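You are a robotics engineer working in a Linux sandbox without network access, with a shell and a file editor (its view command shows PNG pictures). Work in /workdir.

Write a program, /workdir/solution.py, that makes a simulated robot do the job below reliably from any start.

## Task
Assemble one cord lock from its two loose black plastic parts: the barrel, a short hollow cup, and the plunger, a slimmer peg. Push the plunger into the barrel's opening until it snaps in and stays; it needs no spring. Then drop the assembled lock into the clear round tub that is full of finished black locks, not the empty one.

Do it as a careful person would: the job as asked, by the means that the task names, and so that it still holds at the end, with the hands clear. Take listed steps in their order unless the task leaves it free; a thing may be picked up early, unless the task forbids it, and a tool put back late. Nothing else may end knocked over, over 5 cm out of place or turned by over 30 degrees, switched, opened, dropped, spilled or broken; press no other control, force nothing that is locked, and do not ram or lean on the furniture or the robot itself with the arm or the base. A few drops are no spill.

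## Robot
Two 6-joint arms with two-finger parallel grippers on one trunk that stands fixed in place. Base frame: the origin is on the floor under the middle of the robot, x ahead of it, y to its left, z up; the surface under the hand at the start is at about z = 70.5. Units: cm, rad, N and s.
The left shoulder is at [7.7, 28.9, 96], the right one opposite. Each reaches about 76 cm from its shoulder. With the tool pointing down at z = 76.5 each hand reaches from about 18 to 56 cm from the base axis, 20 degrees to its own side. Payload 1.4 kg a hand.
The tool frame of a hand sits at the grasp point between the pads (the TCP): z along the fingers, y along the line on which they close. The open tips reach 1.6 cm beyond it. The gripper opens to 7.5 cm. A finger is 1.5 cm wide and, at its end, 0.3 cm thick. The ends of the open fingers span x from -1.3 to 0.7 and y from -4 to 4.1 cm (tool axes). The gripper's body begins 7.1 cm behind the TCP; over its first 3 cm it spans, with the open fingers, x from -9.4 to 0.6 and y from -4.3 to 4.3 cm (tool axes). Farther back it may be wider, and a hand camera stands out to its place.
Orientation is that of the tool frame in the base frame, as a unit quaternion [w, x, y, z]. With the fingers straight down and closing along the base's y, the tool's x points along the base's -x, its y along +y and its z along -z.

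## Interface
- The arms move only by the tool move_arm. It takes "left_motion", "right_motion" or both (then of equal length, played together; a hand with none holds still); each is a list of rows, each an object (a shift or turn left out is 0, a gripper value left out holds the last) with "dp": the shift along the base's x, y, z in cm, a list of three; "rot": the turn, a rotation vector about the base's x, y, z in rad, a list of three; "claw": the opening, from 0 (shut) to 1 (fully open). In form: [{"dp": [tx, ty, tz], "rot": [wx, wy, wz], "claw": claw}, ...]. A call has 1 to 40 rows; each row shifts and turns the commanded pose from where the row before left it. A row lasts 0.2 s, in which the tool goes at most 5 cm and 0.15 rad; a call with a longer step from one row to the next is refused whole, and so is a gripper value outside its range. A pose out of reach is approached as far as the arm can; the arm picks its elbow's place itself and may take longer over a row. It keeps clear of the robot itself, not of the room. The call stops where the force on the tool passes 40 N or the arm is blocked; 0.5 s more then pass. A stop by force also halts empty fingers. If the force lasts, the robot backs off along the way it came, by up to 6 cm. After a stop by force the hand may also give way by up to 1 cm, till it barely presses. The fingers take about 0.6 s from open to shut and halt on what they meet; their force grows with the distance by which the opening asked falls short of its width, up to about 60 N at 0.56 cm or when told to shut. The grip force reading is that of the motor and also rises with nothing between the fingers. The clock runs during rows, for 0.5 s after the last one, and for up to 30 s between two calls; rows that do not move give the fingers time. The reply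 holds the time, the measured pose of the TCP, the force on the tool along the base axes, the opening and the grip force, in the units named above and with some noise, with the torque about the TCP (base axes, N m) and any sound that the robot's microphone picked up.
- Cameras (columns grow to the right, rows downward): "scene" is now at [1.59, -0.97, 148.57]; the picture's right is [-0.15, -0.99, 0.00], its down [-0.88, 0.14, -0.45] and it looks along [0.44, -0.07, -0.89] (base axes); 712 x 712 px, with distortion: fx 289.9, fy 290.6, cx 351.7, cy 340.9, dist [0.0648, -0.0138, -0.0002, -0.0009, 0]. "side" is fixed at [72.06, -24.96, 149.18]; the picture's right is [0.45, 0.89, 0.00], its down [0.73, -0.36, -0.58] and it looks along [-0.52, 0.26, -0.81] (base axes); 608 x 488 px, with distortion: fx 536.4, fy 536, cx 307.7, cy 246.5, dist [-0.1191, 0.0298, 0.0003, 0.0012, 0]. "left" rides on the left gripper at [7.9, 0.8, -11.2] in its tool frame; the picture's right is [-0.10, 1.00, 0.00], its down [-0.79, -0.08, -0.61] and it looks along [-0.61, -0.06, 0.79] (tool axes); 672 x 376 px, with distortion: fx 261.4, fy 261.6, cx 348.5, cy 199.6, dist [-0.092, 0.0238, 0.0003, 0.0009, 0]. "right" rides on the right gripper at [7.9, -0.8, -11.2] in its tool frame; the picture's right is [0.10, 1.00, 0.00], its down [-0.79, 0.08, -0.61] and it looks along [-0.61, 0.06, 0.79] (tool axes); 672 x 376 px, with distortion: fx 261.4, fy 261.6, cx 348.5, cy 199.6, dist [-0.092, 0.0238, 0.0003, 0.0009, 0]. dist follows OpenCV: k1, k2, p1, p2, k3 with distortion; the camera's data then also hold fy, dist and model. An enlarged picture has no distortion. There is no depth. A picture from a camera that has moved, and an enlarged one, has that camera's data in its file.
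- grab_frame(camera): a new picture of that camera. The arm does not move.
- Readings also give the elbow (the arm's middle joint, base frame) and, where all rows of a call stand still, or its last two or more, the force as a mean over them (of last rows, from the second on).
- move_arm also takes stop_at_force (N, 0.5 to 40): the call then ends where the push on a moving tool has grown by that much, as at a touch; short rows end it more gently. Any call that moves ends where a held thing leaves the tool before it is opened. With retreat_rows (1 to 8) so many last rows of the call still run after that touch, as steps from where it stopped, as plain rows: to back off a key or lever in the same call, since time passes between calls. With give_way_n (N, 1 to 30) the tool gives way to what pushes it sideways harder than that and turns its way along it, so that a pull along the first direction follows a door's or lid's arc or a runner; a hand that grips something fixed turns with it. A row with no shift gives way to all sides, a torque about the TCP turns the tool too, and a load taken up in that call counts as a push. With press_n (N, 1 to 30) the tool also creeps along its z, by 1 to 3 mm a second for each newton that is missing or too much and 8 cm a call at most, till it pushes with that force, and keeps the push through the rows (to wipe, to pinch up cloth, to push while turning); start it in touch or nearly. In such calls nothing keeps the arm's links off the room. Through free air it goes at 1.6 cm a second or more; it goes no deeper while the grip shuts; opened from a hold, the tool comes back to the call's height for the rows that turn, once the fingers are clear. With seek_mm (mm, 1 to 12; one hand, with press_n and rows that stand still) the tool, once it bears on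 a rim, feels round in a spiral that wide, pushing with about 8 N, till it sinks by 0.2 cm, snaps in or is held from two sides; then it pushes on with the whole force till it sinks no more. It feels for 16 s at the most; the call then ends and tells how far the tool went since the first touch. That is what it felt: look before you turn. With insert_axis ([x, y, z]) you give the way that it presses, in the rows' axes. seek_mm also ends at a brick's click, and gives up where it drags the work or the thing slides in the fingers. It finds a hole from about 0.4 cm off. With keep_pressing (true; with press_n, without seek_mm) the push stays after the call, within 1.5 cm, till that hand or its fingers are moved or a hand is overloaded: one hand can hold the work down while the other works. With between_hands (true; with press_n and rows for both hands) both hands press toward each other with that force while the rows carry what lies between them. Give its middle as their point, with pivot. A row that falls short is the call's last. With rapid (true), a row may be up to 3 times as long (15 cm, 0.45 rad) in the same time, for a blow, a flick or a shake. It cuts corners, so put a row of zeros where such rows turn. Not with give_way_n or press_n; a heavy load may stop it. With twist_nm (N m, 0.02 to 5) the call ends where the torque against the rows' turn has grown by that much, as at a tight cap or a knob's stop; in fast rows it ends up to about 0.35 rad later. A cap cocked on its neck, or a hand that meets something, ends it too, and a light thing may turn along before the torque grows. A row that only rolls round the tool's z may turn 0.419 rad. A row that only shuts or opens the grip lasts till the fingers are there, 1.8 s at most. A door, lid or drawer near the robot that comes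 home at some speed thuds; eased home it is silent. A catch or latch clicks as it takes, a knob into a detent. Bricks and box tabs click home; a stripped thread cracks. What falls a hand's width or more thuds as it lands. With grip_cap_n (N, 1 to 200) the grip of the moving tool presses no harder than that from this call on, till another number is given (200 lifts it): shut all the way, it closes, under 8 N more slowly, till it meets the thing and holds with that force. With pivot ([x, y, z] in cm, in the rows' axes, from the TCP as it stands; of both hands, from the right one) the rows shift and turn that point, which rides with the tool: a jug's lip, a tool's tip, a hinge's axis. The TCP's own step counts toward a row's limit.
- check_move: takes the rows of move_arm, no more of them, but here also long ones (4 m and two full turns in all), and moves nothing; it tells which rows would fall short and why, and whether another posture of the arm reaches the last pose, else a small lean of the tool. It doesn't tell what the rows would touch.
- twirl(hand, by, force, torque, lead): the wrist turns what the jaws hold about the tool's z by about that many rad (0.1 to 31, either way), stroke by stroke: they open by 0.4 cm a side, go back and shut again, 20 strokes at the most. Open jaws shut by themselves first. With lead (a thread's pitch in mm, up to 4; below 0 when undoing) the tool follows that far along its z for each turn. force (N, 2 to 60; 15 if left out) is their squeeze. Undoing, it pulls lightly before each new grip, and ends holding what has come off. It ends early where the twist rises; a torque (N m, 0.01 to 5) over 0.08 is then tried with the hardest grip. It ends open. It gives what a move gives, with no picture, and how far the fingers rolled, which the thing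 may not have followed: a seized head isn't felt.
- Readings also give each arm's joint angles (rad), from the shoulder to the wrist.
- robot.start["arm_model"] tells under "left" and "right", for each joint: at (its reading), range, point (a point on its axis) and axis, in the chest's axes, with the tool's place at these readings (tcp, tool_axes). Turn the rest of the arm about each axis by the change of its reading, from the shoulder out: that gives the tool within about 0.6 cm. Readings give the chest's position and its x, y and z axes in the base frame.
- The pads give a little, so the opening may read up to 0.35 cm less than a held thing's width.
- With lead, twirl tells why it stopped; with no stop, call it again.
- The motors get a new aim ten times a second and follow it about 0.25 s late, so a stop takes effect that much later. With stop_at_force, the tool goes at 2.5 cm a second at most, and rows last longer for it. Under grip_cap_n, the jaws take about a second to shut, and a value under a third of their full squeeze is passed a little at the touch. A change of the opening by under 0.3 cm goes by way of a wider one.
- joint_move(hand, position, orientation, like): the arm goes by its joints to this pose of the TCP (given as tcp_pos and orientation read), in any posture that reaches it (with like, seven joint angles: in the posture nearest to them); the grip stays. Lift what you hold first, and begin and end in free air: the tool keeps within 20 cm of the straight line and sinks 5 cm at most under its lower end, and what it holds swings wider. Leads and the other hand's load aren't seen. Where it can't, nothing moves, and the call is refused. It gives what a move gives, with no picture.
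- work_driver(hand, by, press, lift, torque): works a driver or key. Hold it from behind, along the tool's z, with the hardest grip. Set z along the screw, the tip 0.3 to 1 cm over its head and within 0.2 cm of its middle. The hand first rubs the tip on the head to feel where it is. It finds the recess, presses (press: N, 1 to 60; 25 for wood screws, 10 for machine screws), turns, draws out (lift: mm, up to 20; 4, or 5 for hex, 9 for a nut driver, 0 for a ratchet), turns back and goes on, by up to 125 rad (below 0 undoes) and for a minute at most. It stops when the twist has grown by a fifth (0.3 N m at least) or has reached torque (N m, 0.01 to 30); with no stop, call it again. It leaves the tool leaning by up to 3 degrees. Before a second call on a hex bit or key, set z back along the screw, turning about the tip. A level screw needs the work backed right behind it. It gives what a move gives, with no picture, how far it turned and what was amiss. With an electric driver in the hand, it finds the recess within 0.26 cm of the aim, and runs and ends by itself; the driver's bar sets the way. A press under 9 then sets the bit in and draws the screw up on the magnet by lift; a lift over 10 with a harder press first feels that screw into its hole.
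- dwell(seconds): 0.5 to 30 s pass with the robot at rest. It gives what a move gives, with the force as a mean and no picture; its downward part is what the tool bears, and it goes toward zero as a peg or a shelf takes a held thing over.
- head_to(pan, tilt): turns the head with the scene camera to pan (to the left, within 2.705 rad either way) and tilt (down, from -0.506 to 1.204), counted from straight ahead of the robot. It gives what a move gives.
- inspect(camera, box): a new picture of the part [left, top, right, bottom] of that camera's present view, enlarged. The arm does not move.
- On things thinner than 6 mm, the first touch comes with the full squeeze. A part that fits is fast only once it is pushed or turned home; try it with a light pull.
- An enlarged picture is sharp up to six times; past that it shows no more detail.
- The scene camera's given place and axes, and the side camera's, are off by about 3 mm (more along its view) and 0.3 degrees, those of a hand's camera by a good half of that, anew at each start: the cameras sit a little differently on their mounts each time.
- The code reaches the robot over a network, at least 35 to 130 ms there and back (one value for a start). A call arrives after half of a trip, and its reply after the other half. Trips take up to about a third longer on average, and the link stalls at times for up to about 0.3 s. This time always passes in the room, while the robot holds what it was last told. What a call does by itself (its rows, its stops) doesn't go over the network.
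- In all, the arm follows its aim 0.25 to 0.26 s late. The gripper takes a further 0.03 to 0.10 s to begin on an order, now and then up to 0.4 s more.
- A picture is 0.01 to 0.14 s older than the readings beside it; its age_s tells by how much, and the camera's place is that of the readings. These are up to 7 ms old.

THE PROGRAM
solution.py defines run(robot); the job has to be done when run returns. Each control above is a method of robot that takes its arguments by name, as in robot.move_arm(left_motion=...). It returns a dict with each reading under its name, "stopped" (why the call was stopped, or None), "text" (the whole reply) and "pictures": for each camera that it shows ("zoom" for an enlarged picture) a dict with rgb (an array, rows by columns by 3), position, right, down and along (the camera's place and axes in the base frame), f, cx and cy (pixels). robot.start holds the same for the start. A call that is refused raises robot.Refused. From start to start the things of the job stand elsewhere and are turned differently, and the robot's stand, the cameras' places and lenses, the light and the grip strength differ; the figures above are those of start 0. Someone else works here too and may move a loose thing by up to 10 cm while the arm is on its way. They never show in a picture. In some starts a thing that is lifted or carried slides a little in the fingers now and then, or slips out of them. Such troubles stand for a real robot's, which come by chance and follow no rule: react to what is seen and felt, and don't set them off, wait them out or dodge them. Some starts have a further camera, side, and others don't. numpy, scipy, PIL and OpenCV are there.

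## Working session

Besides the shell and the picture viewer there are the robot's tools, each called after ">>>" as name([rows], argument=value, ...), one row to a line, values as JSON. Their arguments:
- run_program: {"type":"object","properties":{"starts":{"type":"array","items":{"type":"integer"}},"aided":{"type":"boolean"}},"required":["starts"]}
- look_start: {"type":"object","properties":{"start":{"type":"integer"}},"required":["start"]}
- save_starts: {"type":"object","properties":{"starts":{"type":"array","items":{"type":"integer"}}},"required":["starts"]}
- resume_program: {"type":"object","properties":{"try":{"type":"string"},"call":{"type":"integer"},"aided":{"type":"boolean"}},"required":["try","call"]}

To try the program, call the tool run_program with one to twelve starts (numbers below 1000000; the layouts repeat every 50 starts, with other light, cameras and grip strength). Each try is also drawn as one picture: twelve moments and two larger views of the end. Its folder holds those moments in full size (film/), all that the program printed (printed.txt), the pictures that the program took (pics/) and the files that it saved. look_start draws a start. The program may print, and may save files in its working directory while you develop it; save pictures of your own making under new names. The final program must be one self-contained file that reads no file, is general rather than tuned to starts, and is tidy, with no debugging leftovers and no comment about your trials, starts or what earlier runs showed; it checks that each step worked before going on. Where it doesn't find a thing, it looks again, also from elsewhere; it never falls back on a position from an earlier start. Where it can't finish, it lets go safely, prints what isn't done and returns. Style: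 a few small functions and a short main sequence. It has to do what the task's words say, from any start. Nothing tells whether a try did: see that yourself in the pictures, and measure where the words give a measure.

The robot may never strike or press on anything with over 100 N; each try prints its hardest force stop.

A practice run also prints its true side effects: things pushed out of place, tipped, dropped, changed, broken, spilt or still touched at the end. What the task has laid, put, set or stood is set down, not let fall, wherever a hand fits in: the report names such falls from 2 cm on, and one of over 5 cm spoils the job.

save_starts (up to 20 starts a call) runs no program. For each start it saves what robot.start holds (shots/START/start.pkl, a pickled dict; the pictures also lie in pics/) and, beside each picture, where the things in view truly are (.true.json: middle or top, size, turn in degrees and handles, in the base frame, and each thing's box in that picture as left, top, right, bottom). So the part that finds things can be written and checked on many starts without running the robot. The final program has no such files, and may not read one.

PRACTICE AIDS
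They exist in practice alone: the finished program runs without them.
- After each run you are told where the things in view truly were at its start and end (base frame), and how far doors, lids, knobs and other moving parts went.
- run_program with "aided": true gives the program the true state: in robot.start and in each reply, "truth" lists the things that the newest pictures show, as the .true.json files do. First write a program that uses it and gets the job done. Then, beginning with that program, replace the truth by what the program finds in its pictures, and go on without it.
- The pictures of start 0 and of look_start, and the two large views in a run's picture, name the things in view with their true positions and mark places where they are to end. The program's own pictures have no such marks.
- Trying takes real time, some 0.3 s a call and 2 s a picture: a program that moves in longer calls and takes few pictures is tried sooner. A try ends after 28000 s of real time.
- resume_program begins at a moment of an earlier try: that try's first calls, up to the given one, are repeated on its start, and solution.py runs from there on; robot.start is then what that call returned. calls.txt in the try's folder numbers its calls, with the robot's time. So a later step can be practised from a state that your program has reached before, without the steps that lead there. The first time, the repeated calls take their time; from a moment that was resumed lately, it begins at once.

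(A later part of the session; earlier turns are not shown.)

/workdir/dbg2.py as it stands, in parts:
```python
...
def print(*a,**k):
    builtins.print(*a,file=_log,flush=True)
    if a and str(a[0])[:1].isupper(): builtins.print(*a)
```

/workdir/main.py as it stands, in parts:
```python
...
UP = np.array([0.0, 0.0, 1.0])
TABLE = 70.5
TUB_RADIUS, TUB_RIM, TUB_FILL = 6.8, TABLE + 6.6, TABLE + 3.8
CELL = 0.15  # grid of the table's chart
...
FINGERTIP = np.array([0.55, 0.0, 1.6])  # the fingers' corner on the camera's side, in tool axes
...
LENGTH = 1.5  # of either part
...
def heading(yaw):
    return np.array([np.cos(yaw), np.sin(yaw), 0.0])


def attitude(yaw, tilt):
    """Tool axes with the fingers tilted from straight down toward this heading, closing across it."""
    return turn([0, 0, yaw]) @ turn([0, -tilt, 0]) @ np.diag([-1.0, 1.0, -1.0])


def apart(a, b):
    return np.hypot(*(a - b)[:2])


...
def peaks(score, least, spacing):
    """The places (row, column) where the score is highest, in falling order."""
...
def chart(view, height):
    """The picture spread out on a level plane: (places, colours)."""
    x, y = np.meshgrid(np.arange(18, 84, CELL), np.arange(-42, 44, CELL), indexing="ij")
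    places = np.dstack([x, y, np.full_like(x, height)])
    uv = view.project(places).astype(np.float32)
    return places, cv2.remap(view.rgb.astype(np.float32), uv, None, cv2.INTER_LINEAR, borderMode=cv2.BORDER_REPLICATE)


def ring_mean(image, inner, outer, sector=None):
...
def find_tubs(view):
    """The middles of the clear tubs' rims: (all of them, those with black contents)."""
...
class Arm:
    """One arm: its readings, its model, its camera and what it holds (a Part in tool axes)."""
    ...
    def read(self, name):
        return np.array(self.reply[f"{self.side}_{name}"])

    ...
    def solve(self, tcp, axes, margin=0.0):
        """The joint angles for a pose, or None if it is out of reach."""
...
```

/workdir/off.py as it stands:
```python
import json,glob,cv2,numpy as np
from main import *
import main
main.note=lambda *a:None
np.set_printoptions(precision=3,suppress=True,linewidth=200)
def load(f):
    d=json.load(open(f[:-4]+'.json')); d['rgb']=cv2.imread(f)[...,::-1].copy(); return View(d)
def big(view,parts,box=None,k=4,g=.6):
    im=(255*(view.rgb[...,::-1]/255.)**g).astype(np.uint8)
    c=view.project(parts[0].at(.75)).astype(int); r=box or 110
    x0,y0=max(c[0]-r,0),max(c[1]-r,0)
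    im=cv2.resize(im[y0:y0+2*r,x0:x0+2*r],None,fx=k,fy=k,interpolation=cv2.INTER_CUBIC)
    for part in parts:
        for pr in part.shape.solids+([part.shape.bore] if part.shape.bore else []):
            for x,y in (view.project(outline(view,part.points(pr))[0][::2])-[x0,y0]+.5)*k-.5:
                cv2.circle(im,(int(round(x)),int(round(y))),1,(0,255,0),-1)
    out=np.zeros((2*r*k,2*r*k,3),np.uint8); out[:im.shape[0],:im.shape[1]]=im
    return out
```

View /workdir/v/a.png

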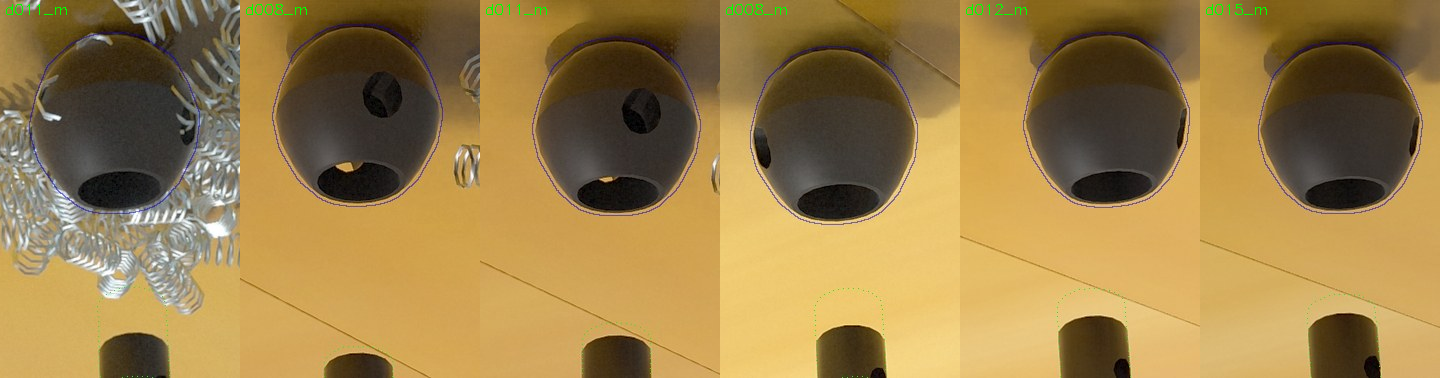

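```bash
cd /workdir; python3 -c "
import json;d=json.load(open('layouts.json'));print(list(d.items())[0] if isinstance(d,dict) else d[0])" | cut -c1-400; cat > stat.py <<'E'
import sys,glob,re,json,numpy as np
L=json.load(open('layouts.json'))
def nums(s): return np.array([float(x) for x in re.findall(r'-?\d+\.?\d*',s)])
for d in sorted(glob.glob('runs/%s_start*'%sys.argv[1]),key=lambda d:int(d.split('start')[1])):
    log=open(d+'/log.txt').read().splitlines()
    held=np.array([nums(l)[:7] for l in log if l.startswith(' held')])
    sp=[nums(l)[:2] for l in log if l.startswith('spot')][:2]
    print(d[5:], 'spots',np.round(sp,1).tolist(), 'held range',np.ptp(held,axis=0).round(2) if len(held) else None)
E
mv stat.py stats_.py; python3 stats_.py 026; python3 stats_.py 028
```

```text
('0', {'B': [37.7, 8.3], 'P': [54.5, 0.0], 'U': [35.5, -17.6]})
026_start3 spots [[57.9, 4.6], [64.4, -0.2]] held range [0.02 0.02 0.04 0.01 0.01 0.01 0.04]
026_start5 spots [[47.0, 4.5], [54.2, -4.6]] held range [0.03 0.   0.08 0.01 0.   0.   0.  ]
026_start7 spots [[46.0, 16.8], [59.0, -5.0]] held range [0.01 0.   0.04 0.   0.01 0.   0.  ]
026_start9 spots [[35.6, 9.8], [58.8, -4.8]] held range [0.04 0.01 0.07 0.02 0.01 0.02 0.  ]
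026_start12 spots [[34.4, 6.6], [59.2, -0.3]] held range [0.04 0.   0.1  0.01 0.   0.01 0.  ]
026_start15 spots [[54.8, 2.2], [59.0, -0.3]] held range [0.01 0.   0.02 0.01 0.   0.01 0.  ]
026_start16 spots [[44.7, -7.2], [59.4, -5.0]] held range [0.07 0.   0.1  0.01 0.   0.01 0.  ]
026_start17 spots [[42.9, 20.1], [60.0, -0.0]] held range [0.01 0.   0.03 0.02 0.   0.02 0.  ]
026_start18 spots [[50.6, 5.6], [64.4, 5.0]] held range [0.05 0.   0.09 0.04 0.01 0.03 0.  ]
026_start19 spots [[33.6, 17.4], [54.8, -0.4]] held range [0.02 0.01 0.03 0.01 0.01 0.   0.  ]
026_start20 spots [[59.4, -0.0], [60.4, 8.2]] held range [0.07 0.02 0.14 0.03 0.02 0.02 0.03]
026_start21 spots [[38.4, 10.8], [54.6, -5.1]] held range [0.06 0.   0.09 0.02 0.01 0.01 0.  ]
028_start9 spots [[35.6, 9.8], [58.8, -4.8]] held range [0.03 0.01 0.07 0.01 0.01 0.01 0.  ]
028_start20 spots [[59.2, -0.0], [60.3, 8.2]] held range [0.02 0.   0.03 0.02 0.01 0.01 0.  ]
028_start22 spots [[59.1, -0.3], [58.6, -5.4]] held range [0.04 0.01 0.09 0.01 0.01 0.01 0.  ]
028_start23 spots [[51.2, 6.9], [58.8, -5.6]] held range [0.01 0.   0.02 0.01 0.01 0.01 0.  ]
028_start24 spots [[44.2, 19.6], [64.4, 0.6]] held range [0.02 0.01 0.06 0.02 0.   0.02 0.  ]
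028_start25 spots [[59.6, -4.6], [61.5, 9.4]] held range [0.03 0.   0.08 0.   0.   0.   0.  ]
028_start26 spots [[48.4, 2.8], [59.1, 0.3]] held range [0.03 0.01 0.06 0.03 0.01 0.02 0.  ]
028_start27 spots [[55.2, 2.0], [64.0, 0.3]] held range [0.03 0.   0.05 0.01 0.01 0.   0.  ]
028_start28 spots [[38.4, 3.4], [59.8, -0.2]] held range [0.04 0.   0.08 0.01 0.   0.   0.04]
028_start29 spots [[43.5, 4.5], [53.8, 0.2]] held range [0.03 0.01 0.07 0.01 0.01 0.01 0.  ]
028_start30 spots [[47.1, 3.8], [59.6, 4.6]] held range [0.06 0.   0.12 0.   0.   0.   0.  ]
028_start31 spots [[47.6, 4.5], [59.0, -0.4]] held range [0.04 0.01 0.09 0.02 0.01 0.01 0.02]
```

```bash
cd /workdir; cat > t4.py <<'E'
from off import *
import sys
L=json.load(open('layouts.json'))
def spots(view,tubs):
    places, colours = chart(view, TABLE + LENGTH / 2)
    red, green, blue = cv2.split(colours)
    yellow = cv2.blur((green - blue) / (red + 8), (5, 5))
    wood = cv2.morphologyEx(np.uint8(yellow > 0.7 * np.median(yellow)), cv2.MORPH_OPEN, np.ones((9, 9)))
    contour = max(cv2.findContours(wood, cv2.RETR_EXTERNAL, cv2.CHAIN_APPROX_SIMPLE)[0], key=cv2.contourArea)
    table = cv2.fillConvexPoly(np.zeros_like(wood), cv2.convexHull(contour), 1)
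    dist=cv2.distanceTransform(np.pad(table,1),cv2.DIST_L2,5)[1:-1,1:-1]*CELL
    light = np.log(np.maximum(red, 0.2 * np.median(red)))
    core, flank = ring_mean(light, 0, 0.4), ring_mean(light, 0.55, 0.85)
    around = np.sort([ring_mean(light, 1.4, 2.0, sector) for sector in range(8)], axis=0)[1]
    sc=(around - (2 * core + flank) / 3) * table
    out=[]
    for at in peaks(sc, 0.3, 1.5 / CELL):
        if all(apart(places[at], tub) > TUB_RADIUS + 1 for tub in tubs) and core[at] < np.median(light) - 0.8:
            out.append((places[at][:2],sc[at],dist[at],(flank[at] - core[at]) /(around[at] - core[at]), core[at]-np.median(light)))
    return out,colours,table
real=[];ims=[]
for d in sorted(glob.glob('runs/02[68]_start*')):
    s=int(d.split('start')[1]); fs=[f for f in sorted(glob.glob(d+'/pics/*zoom*.png')) if json.load(open(f[:-4]+'.json'))['position'][2]>140]
    for k,f in enumerate((fs[0],fs[-1])):
        v=load(f); tubs,full=find_tubs(v); o,col,tab=spots(v,tubs)
        for p,sc,di,ra,co in o:
            t=[n for n in 'BP' if np.hypot(*(p-L[str(s%50)][n]))<1.6]
            if t and k==0: real.append((t[0]=='B',sc,di,ra,co))
            elif di>1.2: print(d[5:],k,p,'score %.2f dist %.1f ratio %.2f core %.2f'%(sc,di,ra,co))
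        if k==0 and len(ims)<8 and '028' in d: ims.append(cv2.resize((col*(.6+.4*tab[...,None]))[::-1,::-1,::-1],None,fx=.55,fy=.55).astype(np.uint8))
real=np.array(real)
for b in (1,0): r=real[real[:,0]==b]; print(b,len(r),r.min(0)[1:],r.max(0)[1:])
cv2.imwrite('v/a.png',np.vstack([np.hstack(ims[:4]),np.hstack(ims[4:8])]))
E
python3 t4.py; grep -h 'tubs again' runs/02[68]*/log.txt | grep -c array.*array; grep -h 'tubs again \[\]' runs/02[68]*/log.txt
```

```text
026_start12 0 [ 81.6  -33.45] score 0.48 dist 2.4 ratio 0.38 core -1.48
026_start12 0 [ 81.6 -35.1] score 0.33 dist 2.4 ratio 0.80 core -1.55
026_start12 1 [ 81.6  -33.75] score 0.47 dist 2.4 ratio 0.49 core -1.52
026_start15 0 [ 81.6 -34.2] score 0.43 dist 2.4 ratio 0.25 core -1.49
026_start15 0 [ 41.1 -39.9] score 0.31 dist 2.2 ratio 0.79 core -0.86
026_start15 1 [ 81.6 -34.2] score 0.42 dist 2.4 ratio 0.20 core -1.47
026_start16 0 [ 81.75 -38.25] score 0.47 dist 2.2 ratio 0.51 core -1.46
026_start16 0 [ 60.9 -37.5] score 0.33 dist 4.7 ratio 0.92 core -1.50
026_start16 1 [ 81.75 -38.4 ] score 0.45 dist 2.2 ratio 0.53 core -1.46
026_start16 1 [ 60.9 -37.5] score 0.33 dist 4.7 ratio 0.91 core -1.50
026_start17 0 [ 82.5  -33.45] score 0.50 dist 1.5 ratio 0.25 core -1.48
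026_start17 1 [ 82.5 -33.6] score 0.51 dist 1.5 ratio 0.26 core -1.49
026_start18 0 [34.05  5.4 ] score 0.30 dist 1.7 ratio 1.36 core -1.09
026_start18 1 [34.05  5.7 ] score 0.31 dist 1.8 ratio 1.10 core -1.04
026_start19 0 [ 77.25 -34.8 ] score 0.52 dist 6.8 ratio 0.24 core -1.55
026_start19 1 [ 77.25 -34.8 ] score 0.49 dist 6.8 ratio 0.24 core -1.53
026_start20 0 [ 81.9  -33.75] score 0.47 dist 2.1 ratio 0.22 core -1.48
026_start20 0 [63.75 15.3 ] score 0.30 dist 20.2 ratio 0.37 core -0.96
026_start20 1 [48.  21.9] score 1.38 dist 19.5 ratio 0.24 core -1.59
026_start20 1 [ 81.9  -33.75] score 0.49 dist 2.1 ratio 0.26 core -1.50
026_start20 1 [29.4  0.3] score 0.31 dist 1.5 ratio 1.37 core -1.13
026_start21 0 [ 76.95 -38.7 ] score 0.54 dist 3.5 ratio 0.16 core -1.51
026_start21 1 [ 76.95 -38.85] score 0.53 dist 3.3 ratio 0.21 core -1.53
0Traceback (most recent call last):
  File "/workdir/t4.py", line 27, in <module>
    t=[n for n in 'BP' if np.hypot(*(p-L[str(s%50)][n]))<1.6]
                                       ~^^^^^^^^^^^
KeyError: '3'
```

View /workdir/v/a.png

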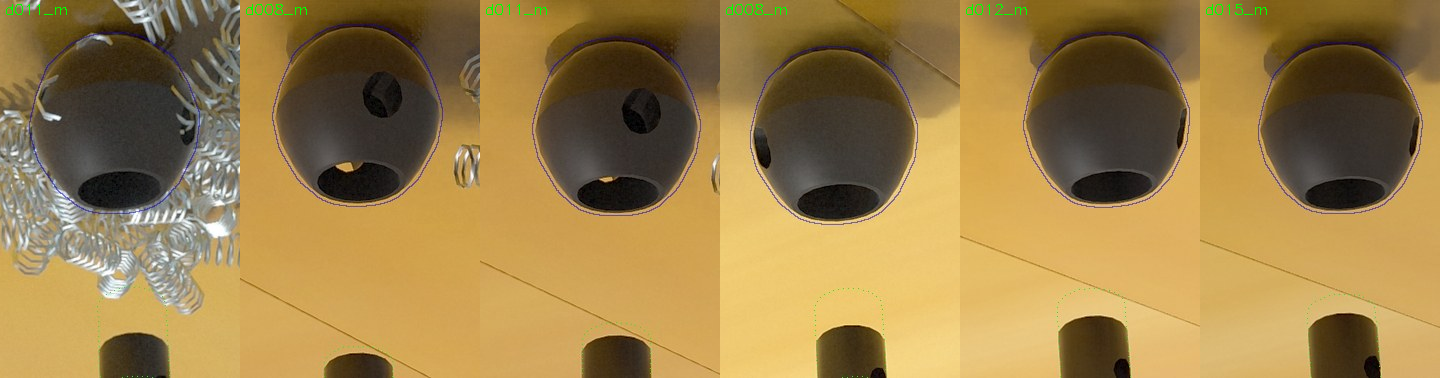

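```bash
cd /workdir; python3 - <<'E'
s=open('t4.py').read()
s=s.replace("for p,sc,di,ra,co in o:","for i,(p,sc,di,ra,co) in enumerate(o):")
s=s.replace("t=[n for n in 'BP' if np.hypot(*(p-L[str(s%50)][n]))<1.6]","t=['B' if ra<.3 else 'P'] if i<2 else []")
s=s.replace("elif di>1.2:","elif di>1.2 and np.hypot(*(p-[6,30]))<76:")
open('t4.py','w').write(s)
E
python3 t4.py; grep -h 'tubs again \[\]' runs/02[68]*/log.txt
```

```text
026_start18 0 [34.05  5.4 ] score 0.30 dist 1.7 ratio 1.36 core -1.09
026_start18 1 [34.05  5.7 ] score 0.31 dist 1.8 ratio 1.10 core -1.04
026_start20 0 [63.75 15.3 ] score 0.30 dist 20.2 ratio 0.37 core -0.96
026_start20 1 [48.  21.9] score 1.38 dist 19.5 ratio 0.24 core -1.59
026_start20 1 [29.4  0.3] score 0.31 dist 1.5 ratio 1.37 core -1.13
026_start9 1 [35.55  9.75] score 1.49 dist 7.7 ratio 0.06 core -1.57
026_start9 1 [58.8 -4.8] score 1.16 dist 25.2 ratio 0.72 core -1.50
028_start25 0 [63.    2.55] score 0.32 dist 21.0 ratio 0.63 core -0.93
028_start28 1 [67.2 13.2] score 0.32 dist 16.8 ratio 0.78 core -1.05
028_start30 0 [ 38.25 -37.2 ] score 0.31 dist 5.0 ratio 0.45 core -0.88
1 24 [ 0.733  6.15   0.016 -1.604] [ 1.493 27.15   0.166 -1.485]
0 24 [ 1.033 19.65   0.569 -1.5  ] [ 1.16  30.15   0.727 -1.335]
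```

View /workdir/v/a.png

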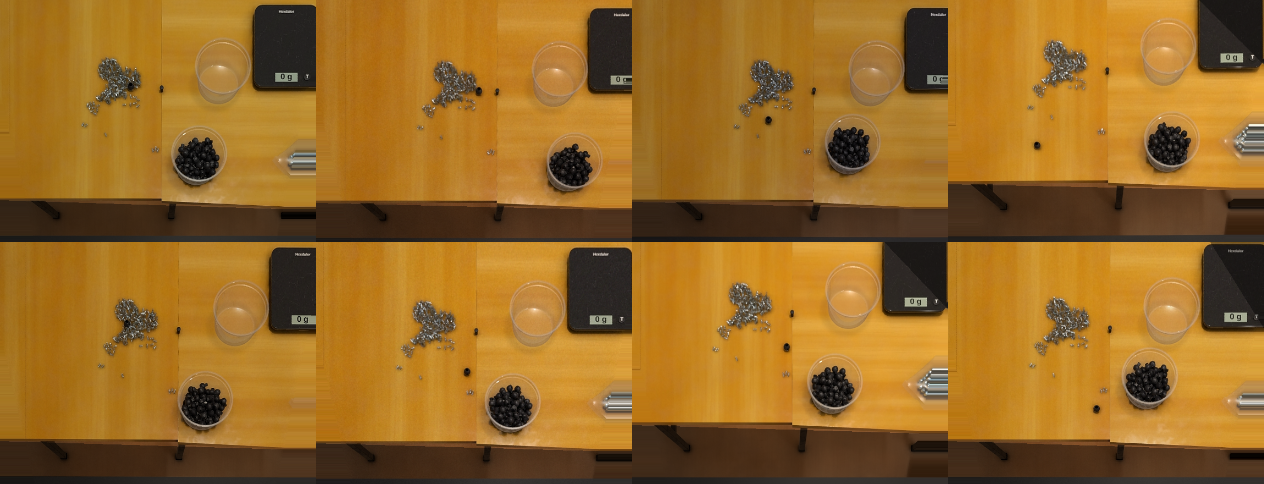

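```bash
cd /workdir; cat > t5.py <<'E'
import pickle,numpy as np,glob,time
from main import *
st=pickle.load(open('shots/9/start.pkl','rb'))
class R: start=st
arm=Arm(R,'left')
def ok(r,b,sw,t,h=0.3):
    ax=attitude(b+sw,t); p=np.r_[arm.pivots[0,:2]+r*heading(b)[:2],TABLE+h]
    return all(arm.solve(p+d*UP-ax@FINGERTIP,ax,0.06) is not None for d in (0,4))
t0=time.time()
for t in (-.66,-.55):
    print(t,[r for r in range(18,50,2) if ok(r,0,0,t,1.3)])
for t in (.8,.6,.3,.1):
    print('tilt',t,[(r,(lambda l:(min(l),max(l)) if l else None)([round(float(s),1) for s in np.arange(-3,3.1,.2) if ok(r,-.2,s,t)])) for r in (28,32,38,44,50,56,60,64,68)])
print(time.time()-t0)
E
python3 t5.py
```

```text
-0.66 [18, 20, 22, 24, 26, 28]
-0.55 [18, 20, 22, 24, 26, 28, 30, 32]
tilt 0.8 [(28, (-1.4, 1.4)), (32, (-1.4, 1.4)), (38, (-1.6, 1.6)), (44, (-1.6, 1.6)), (50, (-1.6, 1.6)), (56, (-1.2, 1.2)), (60, (-1.0, 1.0)), (64, (-0.6, 0.6)), (68, (-0.2, 0.2))]
tilt 0.6 [(28, (-1.6, 1.6)), (32, (-1.6, 1.6)), (38, (-1.6, 1.6)), (44, (-1.6, 1.6)), (50, (-1.6, 1.6)), (56, (-1.2, 1.2)), (60, (-0.8, 0.8)), (64, None), (68, None)]
tilt 0.3 [(28, (-1.8, 1.8)), (32, (-1.8, 1.8)), (38, (-1.8, 1.8)), (44, (-1.8, 1.8)), (50, (-1.8, 1.8)), (56, (-0.4, 0.4)), (60, None), (64, None), (68, None)]
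tilt 0.1 [(28, (-2.0, 2.0)), (32, (-2.0, 2.0)), (38, (-2.0, 2.0)), (44, (-2.0, 2.0)), (50, (-2.0, 2.0)), (56, None), (60, None), (64, None), (68, None)]
5.8069093227386475
```

```bash
cd /workdir; cat >> t5.py <<'E'
print([(r,[round(float(s),1) for s in np.arange(-.2,2.5,.2) if ok(r,0,s,-.66,1.3)]) for r in (28,32,36,40,44)])
E
sed -i 's/^for t in (.8,.6,.3,.1):/for t in ():/' t5.py; python3 t5.py | tail -1; python3 - <<'E'
import json,glob
d=json.load(open('/workdir/runs/028_start9/pics/000_side.json')); print(d)
E
```

```text
[(28, [-0.2, 0.0, 0.2, 0.4, 0.6, 0.8, 1.0, 1.2, 1.4, 1.6, 1.8, 2.0, 2.2, 2.4]), (32, [0.8, 1.0, 1.2, 1.4, 1.6, 1.8, 2.0, 2.2]), (36, [1.0, 1.2, 1.4, 1.6, 1.8, 2.0, 2.2]), (40, [1.2, 1.4, 1.6, 1.8, 2.0, 2.2]), (44, [1.4, 1.6, 1.8, 2.0, 2.2])]
{'position': [95.07, 9.24, 132.18], 'right': [-0.2151, 0.9766, 0.0], 'down': [0.582, 0.1282, -0.803], 'along': [-0.7842, -0.1727, -0.596], 'f': 511.2, 'cx': 307.7, 'cy': 246.5, 'fy': 510.8, 'dist': [-0.1191, 0.0298, 0.0003, 0.0012, 0], 'model': 'radial', 'age_s': 0.049}
```

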